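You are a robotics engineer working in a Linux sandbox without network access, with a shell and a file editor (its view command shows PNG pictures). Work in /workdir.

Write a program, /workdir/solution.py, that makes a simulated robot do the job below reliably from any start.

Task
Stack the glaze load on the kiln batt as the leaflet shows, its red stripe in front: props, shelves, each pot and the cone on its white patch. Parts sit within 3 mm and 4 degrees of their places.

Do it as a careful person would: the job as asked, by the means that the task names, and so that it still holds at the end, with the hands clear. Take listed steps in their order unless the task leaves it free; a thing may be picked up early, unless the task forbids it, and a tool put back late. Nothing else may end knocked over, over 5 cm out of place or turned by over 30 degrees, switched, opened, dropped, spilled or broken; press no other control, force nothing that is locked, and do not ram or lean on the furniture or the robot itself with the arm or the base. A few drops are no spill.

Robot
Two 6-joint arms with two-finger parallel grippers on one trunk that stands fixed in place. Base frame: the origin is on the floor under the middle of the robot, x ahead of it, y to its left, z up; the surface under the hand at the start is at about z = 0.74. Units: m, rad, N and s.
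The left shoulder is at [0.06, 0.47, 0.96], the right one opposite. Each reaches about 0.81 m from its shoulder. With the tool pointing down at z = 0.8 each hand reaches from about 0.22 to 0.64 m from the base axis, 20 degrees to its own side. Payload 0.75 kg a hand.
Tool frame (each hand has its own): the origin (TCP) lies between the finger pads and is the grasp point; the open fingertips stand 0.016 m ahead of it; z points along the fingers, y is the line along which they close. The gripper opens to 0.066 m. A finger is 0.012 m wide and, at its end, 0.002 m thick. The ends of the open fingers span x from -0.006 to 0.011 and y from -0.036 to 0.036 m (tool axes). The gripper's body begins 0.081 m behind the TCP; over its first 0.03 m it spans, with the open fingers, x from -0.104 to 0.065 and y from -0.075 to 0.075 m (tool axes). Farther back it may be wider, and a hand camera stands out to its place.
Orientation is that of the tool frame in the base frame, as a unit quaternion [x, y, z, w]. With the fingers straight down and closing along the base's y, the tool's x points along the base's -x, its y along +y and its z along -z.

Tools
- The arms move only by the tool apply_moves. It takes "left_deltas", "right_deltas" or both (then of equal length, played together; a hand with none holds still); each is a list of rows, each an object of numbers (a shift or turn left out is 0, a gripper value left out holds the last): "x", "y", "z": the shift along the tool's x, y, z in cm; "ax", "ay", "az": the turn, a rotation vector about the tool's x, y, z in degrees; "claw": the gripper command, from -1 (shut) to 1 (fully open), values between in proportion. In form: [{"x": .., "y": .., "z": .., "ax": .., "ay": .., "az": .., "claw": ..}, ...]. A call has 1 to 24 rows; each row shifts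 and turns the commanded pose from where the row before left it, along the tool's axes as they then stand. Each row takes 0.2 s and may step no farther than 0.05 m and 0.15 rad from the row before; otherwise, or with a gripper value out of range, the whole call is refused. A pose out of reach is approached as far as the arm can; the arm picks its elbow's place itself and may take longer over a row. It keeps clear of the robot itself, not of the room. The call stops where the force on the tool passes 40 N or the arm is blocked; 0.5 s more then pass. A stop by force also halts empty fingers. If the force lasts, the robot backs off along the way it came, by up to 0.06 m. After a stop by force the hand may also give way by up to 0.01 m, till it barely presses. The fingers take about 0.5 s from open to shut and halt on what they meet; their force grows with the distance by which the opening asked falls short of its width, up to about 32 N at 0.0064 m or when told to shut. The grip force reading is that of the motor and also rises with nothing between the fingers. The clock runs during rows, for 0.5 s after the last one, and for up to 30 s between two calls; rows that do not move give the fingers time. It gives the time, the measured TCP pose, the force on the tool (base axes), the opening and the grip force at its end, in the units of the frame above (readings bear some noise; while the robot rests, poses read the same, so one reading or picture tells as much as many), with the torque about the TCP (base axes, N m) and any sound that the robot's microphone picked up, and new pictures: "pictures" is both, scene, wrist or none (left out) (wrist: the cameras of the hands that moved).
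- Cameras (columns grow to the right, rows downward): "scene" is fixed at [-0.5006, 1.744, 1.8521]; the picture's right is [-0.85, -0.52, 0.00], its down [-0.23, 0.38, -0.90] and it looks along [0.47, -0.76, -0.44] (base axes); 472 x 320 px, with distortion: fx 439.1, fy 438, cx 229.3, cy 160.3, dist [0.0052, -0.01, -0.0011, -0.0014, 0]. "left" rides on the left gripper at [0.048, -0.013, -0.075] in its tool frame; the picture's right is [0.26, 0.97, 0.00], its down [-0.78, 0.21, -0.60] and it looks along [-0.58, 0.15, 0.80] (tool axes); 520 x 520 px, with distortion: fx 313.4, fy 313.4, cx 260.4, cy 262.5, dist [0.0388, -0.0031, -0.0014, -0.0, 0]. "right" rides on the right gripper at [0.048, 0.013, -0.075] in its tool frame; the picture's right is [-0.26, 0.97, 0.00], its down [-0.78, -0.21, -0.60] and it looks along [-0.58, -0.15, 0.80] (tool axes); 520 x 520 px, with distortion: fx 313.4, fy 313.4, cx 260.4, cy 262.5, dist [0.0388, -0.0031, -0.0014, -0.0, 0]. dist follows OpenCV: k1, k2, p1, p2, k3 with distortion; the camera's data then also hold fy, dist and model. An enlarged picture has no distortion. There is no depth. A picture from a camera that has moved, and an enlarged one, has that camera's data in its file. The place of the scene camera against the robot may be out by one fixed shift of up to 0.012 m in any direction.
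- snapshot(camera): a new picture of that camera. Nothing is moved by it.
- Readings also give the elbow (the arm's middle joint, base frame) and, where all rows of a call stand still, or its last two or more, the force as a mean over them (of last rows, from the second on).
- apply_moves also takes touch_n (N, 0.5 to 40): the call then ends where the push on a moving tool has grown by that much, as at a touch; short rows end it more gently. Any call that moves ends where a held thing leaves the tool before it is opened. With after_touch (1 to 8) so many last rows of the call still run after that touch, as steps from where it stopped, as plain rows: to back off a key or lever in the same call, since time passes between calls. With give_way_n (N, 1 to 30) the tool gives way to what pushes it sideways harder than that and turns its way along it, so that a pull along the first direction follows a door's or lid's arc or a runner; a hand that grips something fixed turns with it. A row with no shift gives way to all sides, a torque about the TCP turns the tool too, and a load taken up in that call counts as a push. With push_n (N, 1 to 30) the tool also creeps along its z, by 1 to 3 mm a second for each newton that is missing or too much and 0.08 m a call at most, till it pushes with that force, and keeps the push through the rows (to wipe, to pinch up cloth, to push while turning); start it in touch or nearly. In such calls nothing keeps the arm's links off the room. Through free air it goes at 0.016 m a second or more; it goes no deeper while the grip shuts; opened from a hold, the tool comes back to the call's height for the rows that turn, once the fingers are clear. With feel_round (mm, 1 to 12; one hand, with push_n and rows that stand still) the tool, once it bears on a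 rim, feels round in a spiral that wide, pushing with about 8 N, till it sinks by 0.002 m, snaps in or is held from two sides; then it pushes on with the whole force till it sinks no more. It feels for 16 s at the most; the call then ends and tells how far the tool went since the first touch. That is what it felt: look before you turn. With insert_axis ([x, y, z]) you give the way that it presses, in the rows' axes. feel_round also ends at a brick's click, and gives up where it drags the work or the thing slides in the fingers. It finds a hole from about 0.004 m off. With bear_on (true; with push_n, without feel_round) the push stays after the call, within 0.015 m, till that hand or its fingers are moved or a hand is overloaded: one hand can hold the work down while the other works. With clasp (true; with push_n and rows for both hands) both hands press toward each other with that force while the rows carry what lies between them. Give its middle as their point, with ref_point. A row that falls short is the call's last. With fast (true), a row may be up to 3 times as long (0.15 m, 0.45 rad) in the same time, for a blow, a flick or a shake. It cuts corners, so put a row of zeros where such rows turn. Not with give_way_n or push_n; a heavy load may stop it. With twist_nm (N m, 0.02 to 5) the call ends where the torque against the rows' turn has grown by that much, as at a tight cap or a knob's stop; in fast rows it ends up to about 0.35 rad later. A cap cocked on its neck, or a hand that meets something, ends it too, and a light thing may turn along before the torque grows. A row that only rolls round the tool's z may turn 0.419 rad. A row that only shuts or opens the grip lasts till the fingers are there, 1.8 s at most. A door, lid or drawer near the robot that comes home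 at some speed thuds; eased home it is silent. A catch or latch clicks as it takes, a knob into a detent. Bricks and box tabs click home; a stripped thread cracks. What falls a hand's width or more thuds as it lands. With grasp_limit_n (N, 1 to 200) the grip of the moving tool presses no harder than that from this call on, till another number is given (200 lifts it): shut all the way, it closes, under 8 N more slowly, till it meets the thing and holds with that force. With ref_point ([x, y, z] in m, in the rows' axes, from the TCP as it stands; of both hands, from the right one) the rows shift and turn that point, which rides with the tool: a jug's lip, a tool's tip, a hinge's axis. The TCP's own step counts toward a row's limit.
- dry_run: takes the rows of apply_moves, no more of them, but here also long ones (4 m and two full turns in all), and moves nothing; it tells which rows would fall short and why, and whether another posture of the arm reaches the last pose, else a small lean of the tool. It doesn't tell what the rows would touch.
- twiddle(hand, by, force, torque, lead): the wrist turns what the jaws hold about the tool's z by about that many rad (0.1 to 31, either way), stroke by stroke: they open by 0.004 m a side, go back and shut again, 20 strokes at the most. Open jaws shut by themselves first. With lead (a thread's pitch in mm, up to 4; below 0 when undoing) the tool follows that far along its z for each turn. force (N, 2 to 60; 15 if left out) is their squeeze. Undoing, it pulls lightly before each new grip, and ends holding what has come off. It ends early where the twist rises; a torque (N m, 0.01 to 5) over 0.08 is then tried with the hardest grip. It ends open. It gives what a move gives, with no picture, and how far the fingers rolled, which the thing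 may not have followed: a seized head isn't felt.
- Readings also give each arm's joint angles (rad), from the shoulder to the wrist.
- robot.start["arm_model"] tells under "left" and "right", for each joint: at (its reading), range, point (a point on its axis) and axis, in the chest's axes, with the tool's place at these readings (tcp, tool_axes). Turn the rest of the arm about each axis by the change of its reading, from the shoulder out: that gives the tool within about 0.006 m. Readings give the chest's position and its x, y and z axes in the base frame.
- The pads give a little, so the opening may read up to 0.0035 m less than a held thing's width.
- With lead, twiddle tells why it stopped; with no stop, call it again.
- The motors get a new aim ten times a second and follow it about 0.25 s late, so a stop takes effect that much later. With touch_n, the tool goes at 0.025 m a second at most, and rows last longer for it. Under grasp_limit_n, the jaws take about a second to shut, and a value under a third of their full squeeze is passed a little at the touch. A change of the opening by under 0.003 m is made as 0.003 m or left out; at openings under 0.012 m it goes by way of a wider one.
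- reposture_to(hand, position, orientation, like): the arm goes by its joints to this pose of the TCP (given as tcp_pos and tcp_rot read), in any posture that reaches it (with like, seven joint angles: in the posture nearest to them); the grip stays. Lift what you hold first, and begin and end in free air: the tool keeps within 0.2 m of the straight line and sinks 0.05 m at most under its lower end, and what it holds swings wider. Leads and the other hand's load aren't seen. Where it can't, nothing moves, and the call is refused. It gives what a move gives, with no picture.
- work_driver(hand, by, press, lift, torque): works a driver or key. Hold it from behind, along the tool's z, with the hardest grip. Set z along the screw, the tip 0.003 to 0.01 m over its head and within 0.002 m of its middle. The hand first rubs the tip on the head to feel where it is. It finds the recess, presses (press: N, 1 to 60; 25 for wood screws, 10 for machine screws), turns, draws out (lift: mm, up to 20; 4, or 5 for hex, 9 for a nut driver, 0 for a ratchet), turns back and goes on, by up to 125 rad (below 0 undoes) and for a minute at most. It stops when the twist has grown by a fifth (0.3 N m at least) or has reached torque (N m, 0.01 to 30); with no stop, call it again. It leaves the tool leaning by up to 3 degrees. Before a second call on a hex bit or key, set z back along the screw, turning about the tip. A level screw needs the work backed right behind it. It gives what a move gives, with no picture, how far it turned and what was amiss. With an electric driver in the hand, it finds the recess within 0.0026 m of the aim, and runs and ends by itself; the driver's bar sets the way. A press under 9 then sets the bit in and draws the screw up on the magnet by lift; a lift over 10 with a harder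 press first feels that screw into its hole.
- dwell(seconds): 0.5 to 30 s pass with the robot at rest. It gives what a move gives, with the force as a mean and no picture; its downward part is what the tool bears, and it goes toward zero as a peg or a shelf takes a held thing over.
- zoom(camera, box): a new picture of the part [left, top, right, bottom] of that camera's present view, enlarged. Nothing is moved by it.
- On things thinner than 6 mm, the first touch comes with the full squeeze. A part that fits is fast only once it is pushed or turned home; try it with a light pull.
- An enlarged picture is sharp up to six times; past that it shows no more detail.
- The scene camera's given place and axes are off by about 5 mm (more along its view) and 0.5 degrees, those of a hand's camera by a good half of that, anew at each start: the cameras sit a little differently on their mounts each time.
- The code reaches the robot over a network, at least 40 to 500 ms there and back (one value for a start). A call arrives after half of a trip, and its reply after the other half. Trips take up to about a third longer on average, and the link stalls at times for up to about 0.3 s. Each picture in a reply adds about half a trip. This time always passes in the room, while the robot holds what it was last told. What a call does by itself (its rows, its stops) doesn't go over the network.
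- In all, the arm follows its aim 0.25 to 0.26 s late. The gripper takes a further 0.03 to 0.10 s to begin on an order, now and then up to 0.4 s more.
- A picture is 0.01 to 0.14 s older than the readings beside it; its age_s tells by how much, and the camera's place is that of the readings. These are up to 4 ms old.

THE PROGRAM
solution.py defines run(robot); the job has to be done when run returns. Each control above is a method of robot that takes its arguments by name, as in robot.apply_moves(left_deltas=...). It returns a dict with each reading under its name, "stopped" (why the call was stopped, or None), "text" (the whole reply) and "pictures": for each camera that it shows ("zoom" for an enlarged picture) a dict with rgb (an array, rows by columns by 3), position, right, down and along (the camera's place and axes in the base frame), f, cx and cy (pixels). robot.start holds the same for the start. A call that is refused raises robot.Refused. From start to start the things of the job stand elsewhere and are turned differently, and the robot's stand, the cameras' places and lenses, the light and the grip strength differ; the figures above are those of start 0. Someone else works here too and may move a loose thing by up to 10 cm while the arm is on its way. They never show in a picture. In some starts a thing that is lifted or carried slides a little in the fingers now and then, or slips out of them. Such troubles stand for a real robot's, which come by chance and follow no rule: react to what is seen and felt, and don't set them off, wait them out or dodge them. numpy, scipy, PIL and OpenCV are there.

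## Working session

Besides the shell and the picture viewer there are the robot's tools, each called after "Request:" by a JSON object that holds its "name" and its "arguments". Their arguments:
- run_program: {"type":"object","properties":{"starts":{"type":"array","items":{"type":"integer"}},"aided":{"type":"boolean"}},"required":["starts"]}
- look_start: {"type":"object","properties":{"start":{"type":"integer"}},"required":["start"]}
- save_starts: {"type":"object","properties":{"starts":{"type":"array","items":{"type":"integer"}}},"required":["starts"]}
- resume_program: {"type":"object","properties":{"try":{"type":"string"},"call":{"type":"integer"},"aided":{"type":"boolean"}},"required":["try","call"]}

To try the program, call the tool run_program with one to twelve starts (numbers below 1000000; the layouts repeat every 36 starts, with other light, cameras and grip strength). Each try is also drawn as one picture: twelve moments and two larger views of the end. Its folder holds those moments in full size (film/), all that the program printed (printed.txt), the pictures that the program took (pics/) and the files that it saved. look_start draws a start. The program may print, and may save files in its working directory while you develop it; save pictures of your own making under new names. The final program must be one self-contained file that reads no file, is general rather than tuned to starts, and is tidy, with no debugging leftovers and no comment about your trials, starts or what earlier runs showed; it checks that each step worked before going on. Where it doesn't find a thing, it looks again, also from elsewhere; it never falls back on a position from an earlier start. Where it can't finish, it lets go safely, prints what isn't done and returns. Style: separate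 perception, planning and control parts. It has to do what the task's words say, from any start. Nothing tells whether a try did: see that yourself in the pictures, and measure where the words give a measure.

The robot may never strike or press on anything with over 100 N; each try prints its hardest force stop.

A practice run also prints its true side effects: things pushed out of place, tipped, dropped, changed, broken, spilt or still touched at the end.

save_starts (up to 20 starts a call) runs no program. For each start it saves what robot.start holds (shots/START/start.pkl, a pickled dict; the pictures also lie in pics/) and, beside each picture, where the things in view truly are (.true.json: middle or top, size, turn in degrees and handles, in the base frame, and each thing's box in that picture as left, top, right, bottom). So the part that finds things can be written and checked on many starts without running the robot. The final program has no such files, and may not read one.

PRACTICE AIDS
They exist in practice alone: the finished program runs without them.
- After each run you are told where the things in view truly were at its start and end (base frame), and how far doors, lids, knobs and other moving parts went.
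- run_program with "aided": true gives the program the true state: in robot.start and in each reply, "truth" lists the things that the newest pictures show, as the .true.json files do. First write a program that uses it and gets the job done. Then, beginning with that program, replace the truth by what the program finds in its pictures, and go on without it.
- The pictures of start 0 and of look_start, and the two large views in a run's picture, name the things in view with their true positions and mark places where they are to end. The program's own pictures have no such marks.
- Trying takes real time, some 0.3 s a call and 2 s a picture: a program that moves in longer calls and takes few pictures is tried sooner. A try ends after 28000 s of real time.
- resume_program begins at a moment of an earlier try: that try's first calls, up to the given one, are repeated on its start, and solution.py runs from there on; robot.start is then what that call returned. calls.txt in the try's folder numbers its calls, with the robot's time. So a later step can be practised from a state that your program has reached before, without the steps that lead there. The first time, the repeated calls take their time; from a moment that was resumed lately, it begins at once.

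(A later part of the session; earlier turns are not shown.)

```bash
cd /workdir && ls -la . src tmp | head -100 && cat build.sh && wc -l src/*.py
```

```text
.:
total 136
drwxr-xr-x  8 agent agent  4096 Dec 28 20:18 .
drwxr-xr-x 22 root  root   4096 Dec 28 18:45 ..
-rwxr-xr-x  1 agent agent   278 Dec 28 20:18 build.sh
drwxr-xr-x  2 agent agent  4096 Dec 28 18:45 pics
drwxr-xr-x 27 agent agent  4096 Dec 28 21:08 runs
drwxr-xr-x 42 agent agent  4096 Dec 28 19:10 shots
-rw-r--r--  1 agent agent 94610 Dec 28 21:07 solution.py
drwxr-xr-x  2 agent agent  4096 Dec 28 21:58 src
drwxr-xr-x  3 agent agent  4096 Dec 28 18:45 start0
drwxr-xr-x  2 agent agent  4096 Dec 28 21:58 tmp

src:
total 124
drwxr-xr-x 2 agent agent  4096 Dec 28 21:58 .
drwxr-xr-x 8 agent agent  4096 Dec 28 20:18 ..
-rw-r--r-- 1 agent agent  6424 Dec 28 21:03 00_head.py
-rw-r--r-- 1 agent agent 10086 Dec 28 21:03 10_shapes.py
-rw-r--r-- 1 agent agent  4083 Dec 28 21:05 11_dims.py
-rw-r--r-- 1 agent agent 10925 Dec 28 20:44 20_view.py
-rw-r--r-- 1 agent agent  9851 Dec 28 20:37 30_belief.py
-rw-r--r-- 1 agent agent 16629 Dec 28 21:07 40_eyes.py
-rw-r--r-- 1 agent agent 16070 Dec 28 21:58 50_plan.py
-rw-r--r-- 1 agent agent  8062 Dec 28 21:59 55_haul.py
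-rw-r--r-- 1 agent agent  5144 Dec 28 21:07 60_hand.py
-rw-r--r-- 1 agent agent 10285 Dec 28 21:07 70_skills.py
-rw-r--r-- 1 agent agent  2017 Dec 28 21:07 80_job.py

tmp:
total 77080
drwxr-xr-x 2 agent agent     4096 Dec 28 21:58 .
drwxr-xr-x 8 agent agent     4096 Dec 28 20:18 ..
-rw-r--r-- 1 agent agent    37369 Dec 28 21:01 a.png
-rw-r--r-- 1 agent agent     7773 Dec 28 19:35 arm_exp.py
-rw-r--r-- 1 agent agent  1554893 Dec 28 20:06 b.png
-rw-r--r-- 1 agent agent     1830 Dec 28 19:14 base_exp.py
-rw-r--r-- 1 agent agent     4218 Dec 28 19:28 bfit.py
-rw-r--r-- 1 agent agent     3376 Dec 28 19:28 cal.py
-rw-r--r-- 1 agent agent     1775 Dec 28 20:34 dbg.py
-rw-r--r-- 1 agent agent     3311 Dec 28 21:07 dev.py
-rw-r--r-- 1 agent agent    10584 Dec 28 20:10 exp11.py
-rw-r--r-- 1 agent agent     2554 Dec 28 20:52 exp12.py
-rw-r--r-- 1 agent agent     1617 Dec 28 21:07 exp13.py
-rw-r--r-- 1 agent agent     1971 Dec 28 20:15 fing.py
-rw-r--r-- 1 agent agent     1019 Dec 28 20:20 fing2.py
-rw-r--r-- 1 agent agent     1096 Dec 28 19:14 kin.py
-rw-r--r-- 1 agent agent      959 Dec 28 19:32 lag.py
-rw-r--r-- 1 agent agent    99576 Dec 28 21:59 lib.py
-rw-r--r-- 1 agent agent      349 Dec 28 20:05 m2.py
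-rw-r--r-- 1 agent agent     1152 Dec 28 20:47 maps.py
-rw-r--r-- 1 agent agent      684 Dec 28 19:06 mont.py
-rw-r--r-- 1 agent agent      811 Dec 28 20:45 o1.txt
-rw-r--r-- 1 agent agent      837 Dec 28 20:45 o2.txt
-rw-r--r-- 1 agent agent      532 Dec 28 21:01 plot.py
-rw-r--r-- 1 agent agent      583 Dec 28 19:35 plotj.py
-rw-r--r-- 1 agent agent 77074341 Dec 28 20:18 prof.pkl
-rw-r--r-- 1 agent agent      976 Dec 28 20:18 prof.py
-rw-r--r-- 1 agent agent     1914 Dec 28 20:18 prof2.py
-rw-r--r-- 1 agent agent     2777 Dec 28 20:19 prof3.py
-rw-r--r-- 1 agent agent     2028 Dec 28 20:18 shapefit.py
-rw-r--r-- 1 agent agent     1912 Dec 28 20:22 t1.py
-rw-r--r-- 1 agent agent     3159 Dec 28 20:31 t2.py
-rw-r--r-- 1 agent agent     2698 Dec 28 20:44 t3.py
-rw-r--r-- 1 agent agent     1385 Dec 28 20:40 t4.py
-rw-r--r-- 1 agent agent     2082 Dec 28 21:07 t5.py
-rw-r--r-- 1 agent agent     1390 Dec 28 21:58 t6.py
-rw-r--r-- 1 agent agent      259 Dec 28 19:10 tr.py
-rw-r--r-- 1 agent agent      553 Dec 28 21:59 x.py
#!/bin/sh
# ./build.sh -> tmp/lib.py only ; ./build.sh final -> solution.py ; ./build.sh FILE -> solution.py + FILE appended
cd /workdir; cat src/*.py > tmp/lib.py
if [ "$1" = final ]; then cp tmp/lib.py solution.py; elif [ -n "$1" ]; then cat tmp/lib.py "$@" > solution.py; fi
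  173 src/00_head.py
  227 src/10_shapes.py
   77 src/11_dims.py
  208 src/20_view.py
  196 src/30_belief.py
  318 src/40_eyes.py
  299 src/50_plan.py
  139 src/55_haul.py
  103 src/60_hand.py
  221 src/70_skills.py
   40 src/80_job.py
 2001 total
```

```bash
cd /workdir && cat src/00_head.py src/10_shapes.py src/11_dims.py
```

```text
"""Stack the glaze load on the kiln batt as its leaflet shows.

The file has five parts: geometry, the things of the job, perception, planning and control.
Lengths are in metres, angles in radians, and poses are 4 x 4 matrices.
"""
import itertools
from dataclasses import dataclass, field
from functools import cached_property, lru_cache

import cv2
import numpy as np
from scipy import ndimage
from scipy.spatial import ConvexHull, cKDTree
from scipy.spatial.transform import Rotation

MM = 0.001
DEG = np.pi / 180
UP = np.array([0.0, 0.0, 1.0])
HANDS = ("left", "right")


# ======================================================================================
# Geometry
# ======================================================================================

def pose(position=(0, 0, 0), rotation=None):
    matrix = np.eye(4)
    matrix[:3, 3] = position
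    if rotation is not None:
        matrix[:3, :3] = rotation
    return matrix


def turn(axis, angle):
    """Rotation about the axis "x", "y" or "z"."""
    c, s = np.cos(angle), np.sin(angle)
    rows = {"x": [[1, 0, 0], [0, c, -s], [0, s, c]],
            "y": [[c, 0, s], [0, 1, 0], [-s, 0, c]],
            "z": [[c, -s, 0], [s, c, 0], [0, 0, 1]]}
    return np.array(rows[axis], float)


def flat_pose(x, y, z, yaw=0.0):
    return pose((x, y, z), turn("z", yaw))


def inverse(matrix):
    rotation = matrix[:3, :3].T
    return pose(-rotation @ matrix[:3, 3], rotation)


def carry(matrix, points):
    return np.asarray(points) @ matrix[:3, :3].T + matrix[:3, 3]


def shifted(matrix, shift):
    return pose(matrix[:3, 3] + shift, matrix[:3, :3])


def from_twist(twist):
    """Pose from a shift and a rotation vector."""
    return pose(twist[:3], cv2.Rodrigues(np.array(twist[3:], float))[0])


def to_twist(matrix):
    return np.r_[matrix[:3, 3], Rotation.from_matrix(matrix[:3, :3]).as_rotvec()]


def adjoint(matrix):
    """Takes a small twist from the pose's own frame to its parent's frame."""
    rotation, out = matrix[:3, :3], np.zeros((6, 6))
    out[:3, :3] = out[3:, 3:] = rotation
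    out[:3, 3:] = np.cross(matrix[:3, 3], rotation.T).T
    return out


def blend(first, second, share):
    return first @ from_twist(share * to_twist(inverse(first) @ second))


def dot(first, second):
    return np.einsum("...i,...i->...", first, second)


def unit(vectors):
    return vectors / np.sqrt(dot(vectors, vectors) + 1e-24)[..., None]


def wrap(angle, period=2 * np.pi):
    return (angle + period / 2) % period - period / 2


def yaw_of(matrix):
    return np.arctan2(matrix[1, 0], matrix[0, 0])


def tilt_of(matrix):
    return np.arccos(np.clip(matrix[2, 2], -1, 1))


def tool_rotation(heading, lean=0.0):
    """Fingers down, then leant so that they point toward the heading; they close level."""
    return turn("z", heading) @ turn("y", np.pi - lean)


class Kinematics:
    """One arm: a base turn, a shoulder, an elbow and a spherical wrist."""

    LOW = np.array([-1.3, -1.2, 0.36, -1.9, 0.22, -2.85])
    HIGH = np.array([1.3, 1.20, 2.70, 1.9, 2.12, 2.85])

    def __init__(self, model, chest):
        joints = [0, 1, 3, 4, 5, 6]
        points, axes = np.array(model["point"])[joints], np.array(model["axis"])[joints]
        mirror = np.sign(axes[0, 2])
        self.signs = np.array([mirror, 1, 1, mirror, 1, mirror])
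        self.joints = joints
        self.shoulder = points[1] + chest
        upper = points[2] - points[1]
        self.upper = np.linalg.norm(upper)
        self.crank = np.arccos(upper[2] / self.upper) - model["at"][1]
        self.fore = np.linalg.norm(points[4] - points[2])
        self.hand = np.linalg.norm(np.array(model["tcp"]) - points[4])

    def frames(self, angles):
        """The tool's pose, with a point on each joint's axis and the axes themselves."""
        base = turn("z", angles[0])
        elbow = self.shoulder + base @ turn("y", angles[1] + self.crank)[:, 2] * self.upper
        fore = base @ turn("y", angles[1] + angles[2])
        wrist = elbow + fore[:, 2] * self.fore
        rolled = fore @ turn("z", angles[3])
        tool = rolled @ turn("y", angles[4]) @ turn("z", angles[5])
        points = np.array([self.shoulder, self.shoulder, elbow, wrist, wrist, wrist])
        axes = np.array([UP, base[:, 1], base[:, 1], fore[:, 2], rolled[:, 1], tool[:, 2]])
        return pose(wrist + tool[:, 2] * self.hand, tool), points, axes

    def forward(self, angles):
        return self.frames(angles)[0]

    def jacobian(self, angles, point=None):
        """Shift of a point on the tool and turn of the tool (base axes) for each joint."""
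        tool, points, axes = self.frames(angles)
        point = tool[:3, 3] if point is None else point
        return np.vstack([np.cross(axes, point - points).T, axes.T])

    def solve(self, tool):
        """Joint angles with the elbow up, or None where the wrist can't get there."""
        wrist = tool[:3, 3] - tool[:3, 2] * self.hand - self.shoulder
        span = np.linalg.norm(wrist)
        cosine = (span ** 2 - self.upper ** 2 - self.fore ** 2) / (2 * self.upper * self.fore)
        if abs(cosine) > 1:
            return None
        bend = np.arccos(cosine)
        rise = np.arctan2(self.fore * np.sin(bend), self.upper + self.fore * cosine)
        base = np.arctan2(wrist[1], wrist[0])
        shoulder = np.arccos(wrist[2] / span) - rise - self.crank
        elbow = bend + self.crank
        rest = (turn("z", base) @ turn("y", shoulder + elbow)).T @ tool[:3, :3]
        return np.array([base, shoulder, elbow, np.arctan2(rest[1, 2], rest[0, 2]),
                         np.arccos(np.clip(rest[2, 2], -1, 1)),
                         np.arctan2(rest[2, 1], -rest[2, 0])])

    def margin(self, angles):
        """How far the joints stay from their limits; below zero the posture is no good."""
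        return -1.0 if angles is None else min((angles - self.LOW).min(), (self.HIGH - angles).min())

    def read(self, reply, hand):
        """Motor angles from a reply, sharpened by the finer reading of the tool's place."""
        angles = np.array(reply[f"{hand}_joint angles"])[self.joints] * self.signs
        jacobian = self.jacobian(angles)[:3] / (0.1 * MM)
        miss = (reply[f"{hand}_tcp_pos"] - self.forward(angles)[:3, 3]) / (0.1 * MM)
        return angles + np.linalg.solve(jacobian.T @ jacobian + np.eye(6) / 0.0006 ** 2,
                                        jacobian.T @ miss)


# ======================================================================================
# The things of the job
# ======================================================================================

# How an edge shows in a picture.
UNSEEN, FAINT, INNER, PLAIN, WHITE, RED, DARK, GLAZE = range(8)
EDGE_STEP = 1 * MM


def ridge(points, tangents, outward, faces, outline, crease):
    """Table of edge points. An edge is an outline where just one of its faces is turned to the eye."""
    columns = [points, tangents, outward, faces[0], faces[1]]
    table = np.hstack([np.broadcast_to(column, points.shape) for column in columns])
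    return np.column_stack([table, np.tile([outline, crease], (len(points), 1))])


def along_line(start, end):
    count = max(1, round(np.linalg.norm(end - start) / EDGE_STEP))
    return start + np.outer((np.arange(count) + 0.5) / count, end - start), unit(end - start)


def spokes(count, phase=0.0):
    angles = (np.arange(count) + phase) * 2 * np.pi / count
    return np.column_stack([np.cos(angles), np.sin(angles), np.zeros(count)])


def drawn_ring(centre, radius, kind):
    """A circle on a level face; sizes in mm."""
    outward = spokes(round(2 * np.pi * radius * MM / EDGE_STEP))
    return ridge((centre + radius * outward) * MM, np.cross(UP, outward), outward, (UP, UP), UNSEEN, kind)


def drawn_polygon(corners, face, kind):
    """A polygon on a flat face; sizes in mm."""
    corners = np.array(corners) * MM
    tables = []
    for start, end in zip(corners, np.roll(corners, -1, axis=0)):
        points, tangent = along_line(start, end)
        tables.append(ridge(points, tangent, unit(points.mean(0) - corners.mean(0)), (face, face), UNSEEN, kind))
    return np.vstack(tables)


def box_corners(xs, ys, zs):
    return list(itertools.product(xs, ys, zs))


class Convex:
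    """The convex hull of some corners, given in mm."""

    def __init__(self, corners, outline=UNSEEN, crease=UNSEEN):
        self.corners = np.array(corners, float) * MM
        planes = ConvexHull(self.corners).equations
        self.planes = planes[np.unique(planes.round(6), axis=0, return_index=True)[1]]
        self.kinds = outline, crease

    @cached_property
    def ridges(self):
        touches = np.abs(self.heights(self.corners)) < 1e-7
        tables = []
        for first, second in itertools.combinations(range(len(self.corners)), 2):
            faces = self.planes[touches[first] & touches[second], :3]
            if len(faces) == 2:
                points, tangent = along_line(self.corners[first], self.corners[second])
                rests = points[:, 2].max() == 0 and self.kinds[0] == PLAIN
                kinds = (FAINT, UNSEEN) if rests else self.kinds
                tables.append(ridge(points, tangent, unit(faces.sum(0)), faces, *kinds))
        return np.vstack(tables)

    def heights(self, points):
        return points @ self.planes[:, :3].T + self.planes[:, 3]

    def distance(self, points):
        """Signed distance from the surface; near corners it errs on the short side."""
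        return self.heights(points).max(-1)

    def chord(self, eye, points, margin):
        """Where each line from a point (0) to the eye (1) enters and leaves the hull."""
        rates = (eye - points) @ self.planes[:, :3].T
        rates[rates == 0] = 1e-12
        crossings = (margin - self.heights(points)) / rates
        return (np.where(rates < 0, crossings, 0).max(1, initial=0),
                np.where(rates > 0, crossings, 1).min(1, initial=1))

    def hides(self, eye, points, margin):
        enter, leave = self.chord(eye, points, margin)
        return enter < leave


class Lathe:
    """A solid turned about an upright axis.

    The profile lists (radius, height, crease) in mm from foot to top. Below the height `bare`
    the solid is unglazed.
    """

    FACETS = 48
    CELL = 0.2 * MM
    RIM = 20 * MM

    def __init__(self, profile, outline, at=(0, 0, 0), bare=0.0):
        profile = np.array(profile, float)
        self.profile = np.vstack([[0, profile[0, 1]], profile[:, :2], [0, profile[-1, 1]]]) * MM
        self.creases, self.outline, self.bare = profile[:, 2], outline, bare * MM
        self.at = np.array(at, float) * MM
        radius, low, high = profile[:, 0].max(), profile[0, 1], profile[-1, 1]
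        self.bounds = Convex(np.array(box_corners((-radius, radius), (-radius, radius), (low, high))) + at)

    @cached_property
    def ridges(self):
        steps = np.diff(self.profile, axis=0)
        normals = unit(np.column_stack([steps[:, 1], -steps[:, 0]]))

        def spun(vector, outward):
            return vector[0] * outward + vector[1] * UP

        tables = []
        for index, corner in enumerate(self.profile[1:-1]):
            below, above = normals[index], normals[index + 1]
            convex = below[0] * above[1] > below[1] * above[0]
            outline = UNSEEN if not convex else self.outline if corner[1] >= self.bare else FAINT
            outward = spokes(max(8, round(2 * np.pi * corner[0] / EDGE_STEP)))
            facing = -UP if self.creases[index] == GLAZE else 0 * UP
            tables.append(ridge(self.at + spun(corner, outward), np.cross(UP, outward),
                                unit(spun(below + above, outward) + 3 * facing),
                                (spun(below, outward), spun(above, outward)), outline, self.creases[index]))
        meridians = zip(spokes(self.FACETS), spokes(self.FACETS, -0.5), spokes(self.FACETS, 0.5))
        for outward, before, after in meridians:
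            for start, end, normal in zip(self.profile[1:-2], self.profile[2:-1], normals[1:-1]):
                points, tangent = along_line(spun(start, outward), spun(end, outward))
                outline = self.outline if start[1] >= self.bare else FAINT
                tables.append(ridge(self.at + points, tangent, spun(normal, outward),
                                    (spun(normal, before), spun(normal, after)), outline, UNSEEN))
        return np.vstack(tables)

    @cached_property
    def table(self):
        """Signed distances over a grid of radii and heights."""
        radii = np.arange(0, self.profile[:, 0].max() + self.RIM, self.CELL)
        heights = np.arange(-self.RIM, self.profile[:, 1].max() + self.RIM, self.CELL)
        rising = self.profile[:, 1] + 1e-9 * np.arange(len(self.profile))
        inside = radii[:, None] < np.interp(heights, rising, self.profile[:, 0])
        return (ndimage.distance_transform_edt(~inside) - ndimage.distance_transform_edt(inside)) * self.CELL

    def distance(self, points):
        local = points - self.at
        cells = np.array([np.hypot(local[..., 0], local[..., 1]), local[..., 2] + self.RIM]) / self.CELL + 0.5
        return self.table[tuple(np.clip(cell.astype(int), 0, size - 1)
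                                for cell, size in zip(cells, self.table.shape))]

    def hides(self, eye, points, margin):
        enter, leave = self.bounds.chord(eye, points, margin)
        hidden = enter < leave
        if not hidden.any():
            return hidden
        shares = np.linspace(enter[hidden], leave[hidden], 24)[..., None]
        hidden[hidden] = self.distance(points[hidden] + shares * (eye - points[hidden])).min(0) < margin
        return hidden


class Shape:
    """Solid parts with what is drawn on them. The origin is the middle of the foot, z is up."""

    def __init__(self, parts, drawings=()):
        self.parts = parts
        self.drawings = list(drawings)

    @cached_property
    def ridges(self):
        return np.vstack([part.ridges for part in self.parts] + self.drawings)

    @cached_property
    def skin(self):
        """Points on the surface, about 4 mm apart."""
        points = [part.ridges[:, :3] for part in self.parts]
        for part in self.parts:
            if isinstance(part, Convex):
                spans = zip(part.corners.min(0), part.corners.max(0))
                grid = np.array(box_corners(*[np.linspace(a, b, int((b - a) / 0.008) + 2) for a, b in spans]))
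                points.append(grid[np.abs(part.distance(grid)) < 1e-6])
        points = np.vstack(points)
        return points[np.unique((points / (4 * MM)).round(), axis=0, return_index=True)[1]]

    @cached_property
    def corners(self):
        """Corners of the parts, or of the boxes round them."""
        return np.vstack([(part if isinstance(part, Convex) else part.bounds).corners for part in self.parts])

    @cached_property
    def bounds(self):
        return self.corners.min(0), self.corners.max(0)

    @cached_property
    def height(self):
        return self.ridges[:, 2].max()

    @cached_property
    def radius(self):
        return np.hypot(*self.ridges[:, :2].T).max()

    @property
    def middle(self):
        return UP * self.height / 2

    def distance(self, points):
        return np.min([part.distance(points) for part in self.parts], axis=0)

    def hides(self, eye, points, margin):
        return np.any([part.hides(eye, points, margin) for part in self.parts], axis=0)

    def edges(self, eye, count):
        """Up to `count` edge points that show from the eye, as rows of the ridge table, and their kinds."""
        table = self.ridges
        toward = eye - table[:, :3]
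        first, second = dot(toward, table[:, 9:12]) > 0, dot(toward, table[:, 12:15]) > 0
        kinds = np.where(first != second, table[:, 15], np.where(first, table[:, 16], UNSEEN)).astype(int)
        rows = np.flatnonzero(kinds)
        rows = rows[np.linspace(0, len(rows) - 1, min(count, len(rows))).astype(int)]
        rows = rows[~self.hides(eye, table[rows, :3], -0.4 * MM)]
        outlines = rows[(first != second)[rows] & (kinds[rows] == GLAZE)]
        if len(outlines):
            aside = unit(np.cross(table[outlines, 3:6], toward[outlines]))
            aside *= np.sign((aside * table[outlines, 6:9]).sum(1, keepdims=True))
            behind = table[outlines, :3] + 2 * MM * aside - toward[outlines]
            kinds[outlines[self.hides(eye, behind, 0)]] = INNER
        return table[rows], kinds[rows]


TABLE_Z = 0.74
BATT_TOP, SHELF_TOP, PROP_TOP, PEG_HEIGHT, LID_SEAT = 14.0, 10.0, 56.0, 7.5, 28.0
ROW, PEG_SIDE, PATCH_SIDE, PATCH_RADIUS = 34.0, 74.0, 31.0, 21.0
PEG = [(6, 0, UNSEEN), (6, 5.2, UNSEEN), (4.5, PEG_HEIGHT, PLAIN)]
PEG_SPOTS = list(itertools.product((ROW, -ROW), (PEG_SIDE, -PEG_SIDE)))

BOARD = Shape([Convex(box_corners((-155, 155), (-380, 380), (0, 12)), PLAIN, PLAIN)])
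BATT = Shape([Convex(box_corners((-67.5, 67.5), (-92.5, 92.5), (0, BATT_TOP)), FAINT, FAINT)]
             + [Lathe(PEG, PLAIN, (x, y, BATT_TOP)) for x, y in PEG_SPOTS],
             [drawn_ring((x, 0, BATT_TOP), PATCH_RADIUS, WHITE) for x in (ROW, -ROW)]
             + [drawn_polygon([(-66, -45, BATT_TOP), (-66, 45, BATT_TOP),
                               (-60, 45, BATT_TOP), (-60, -45, BATT_TOP)], UP, RED)])
SHELF = Shape([Convex(box_corners((-28, 28), (-93, 93), (0, SHELF_TOP)), PLAIN, PLAIN)],
              [drawn_ring((0, y, SHELF_TOP), PATCH_RADIUS, WHITE) for y in (PATCH_SIDE, -PATCH_SIDE)]
              + [drawn_ring((0, y, SHELF_TOP), 6.7, DARK) for y in (PEG_SIDE, -PEG_SIDE)])
PROP = Shape([Lathe([(14, 0, UNSEEN), (14, 6, UNSEEN), (11.5, 11, UNSEEN), (11.5, 45, UNSEEN),
                     (14, 50, UNSEEN), (14, PROP_TOP, PLAIN)], PLAIN),
              Lathe(PEG, PLAIN, (0, 0, PROP_TOP))])
CUP = Shape([Lathe([(18.4, 0, UNSEEN), (21.4, 5.5, GLAZE), (24.9, 12.5, UNSEEN), (26, 43.5, UNSEEN),
                    (24.5, 44, UNSEEN)], GLAZE, bare=5.4)], [drawn_ring((0, 0, 43.7), 22.9, DARK)])
VASE = Shape([Lathe([(15.5, 0, UNSEEN), (18, 5, GLAZE), (21.3, 12, UNSEEN), (21.4, 33.6, UNSEEN),
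                     (10.9, 53, UNSEEN), (9.6, 62, UNSEEN), (12.1, 68.4, UNSEEN), (10.5, 70, UNSEEN)],
                    GLAZE, bare=4.9)])
INK_POT = Shape([Lathe([(20.2, 0, UNSEEN), (23, 5.2, GLAZE), (22.8, 26, UNSEEN), (19.8, 34, UNSEEN)],
                       GLAZE, bare=5.1)], [drawn_ring((0, 0, 34), 17, DARK)])
LID = Shape([Lathe([(14, 0, UNSEEN), (16, 3, UNSEEN), (16, 6.3, UNSEEN), (21.5, 6.3, UNSEEN), (21.5, 9.5, PLAIN),
                    (7, 12.4, UNSEEN), (6.9, 20.2, UNSEEN), (8, 21.5, UNSEEN), (6, 25.5, UNSEEN)],
                   GLAZE, bare=6.2)])
CONE = Shape([Lathe([(14, 0, UNSEEN), (14, 8.3, UNSEEN)], GLAZE),
              Convex([radius * turn("z", -np.pi / 2) @ spoke + (0, -lean, z) for spoke in spokes(3)
                      for radius, lean, z in ((9.7, 0, 8.3), (2, 5.3, 58))], GLAZE, PLAIN)])


FLATS = {BOARD: 12 * MM, BATT: BATT_TOP * MM, SHELF: SHELF_TOP * MM}
# The tilts, other than upright, in which a loose thing comes to rest.
RESTING_TILTS = {PROP: (90,), CUP: (88, 180), VASE: (90,), INK_POT: (90, 180), LID: (135,), CONE: (99,)}


def blade(side, opening, back):
    """One finger in the tool frame, from its tip to `back` mm behind the TCP."""
    corners = []
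    for z in (16, -back):
        run = (16 - z) / 38
        inner, outer = opening / 2 + 3.4 * run, opening / 2 + 1.7 + 15.1 * run
        corners += box_corners((-1.5 - 13 * run, 8.4 + 8.1 * run), (side * inner, side * outer), (z,))
    return Convex(corners, DARK)


@lru_cache(maxsize=None)
def fingers(opening):
    """Both fingers with their brackets, for an opening in mm."""
    brackets = [Convex(box_corners((-28, 30), (side * opening / 2, side * (opening / 2 + 38)), (-81, -49)))
                for side in (1, -1)]
    return Shape([blade(1, opening, 60), blade(-1, opening, 60)] + brackets)


FINGERTIPS = Shape([blade(1, 66, 22), blade(-1, 66, 22)])
HAND_BODY = Shape([Convex(box_corners((-106, 67), (-76, 76), (-150, -81))),
                   Convex(box_corners((-45, 45), (-45, 45), (-245, -150))),
                   Convex(box_corners((35, 72), (-38, 38), (-100, -66)))])


@dataclass(eq=False)
class Thing:
    """One part of the load.

    Its pose is in the base frame, or in the tool frame while a hand holds it. Its mishaps are the tool
    poses from which taking it has failed.
    """
    name: str
    shape: Shape
    glaze: str = None
    pose: np.ndarray = None
    holder: str = None
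    mishaps: list = field(default_factory=list)
```

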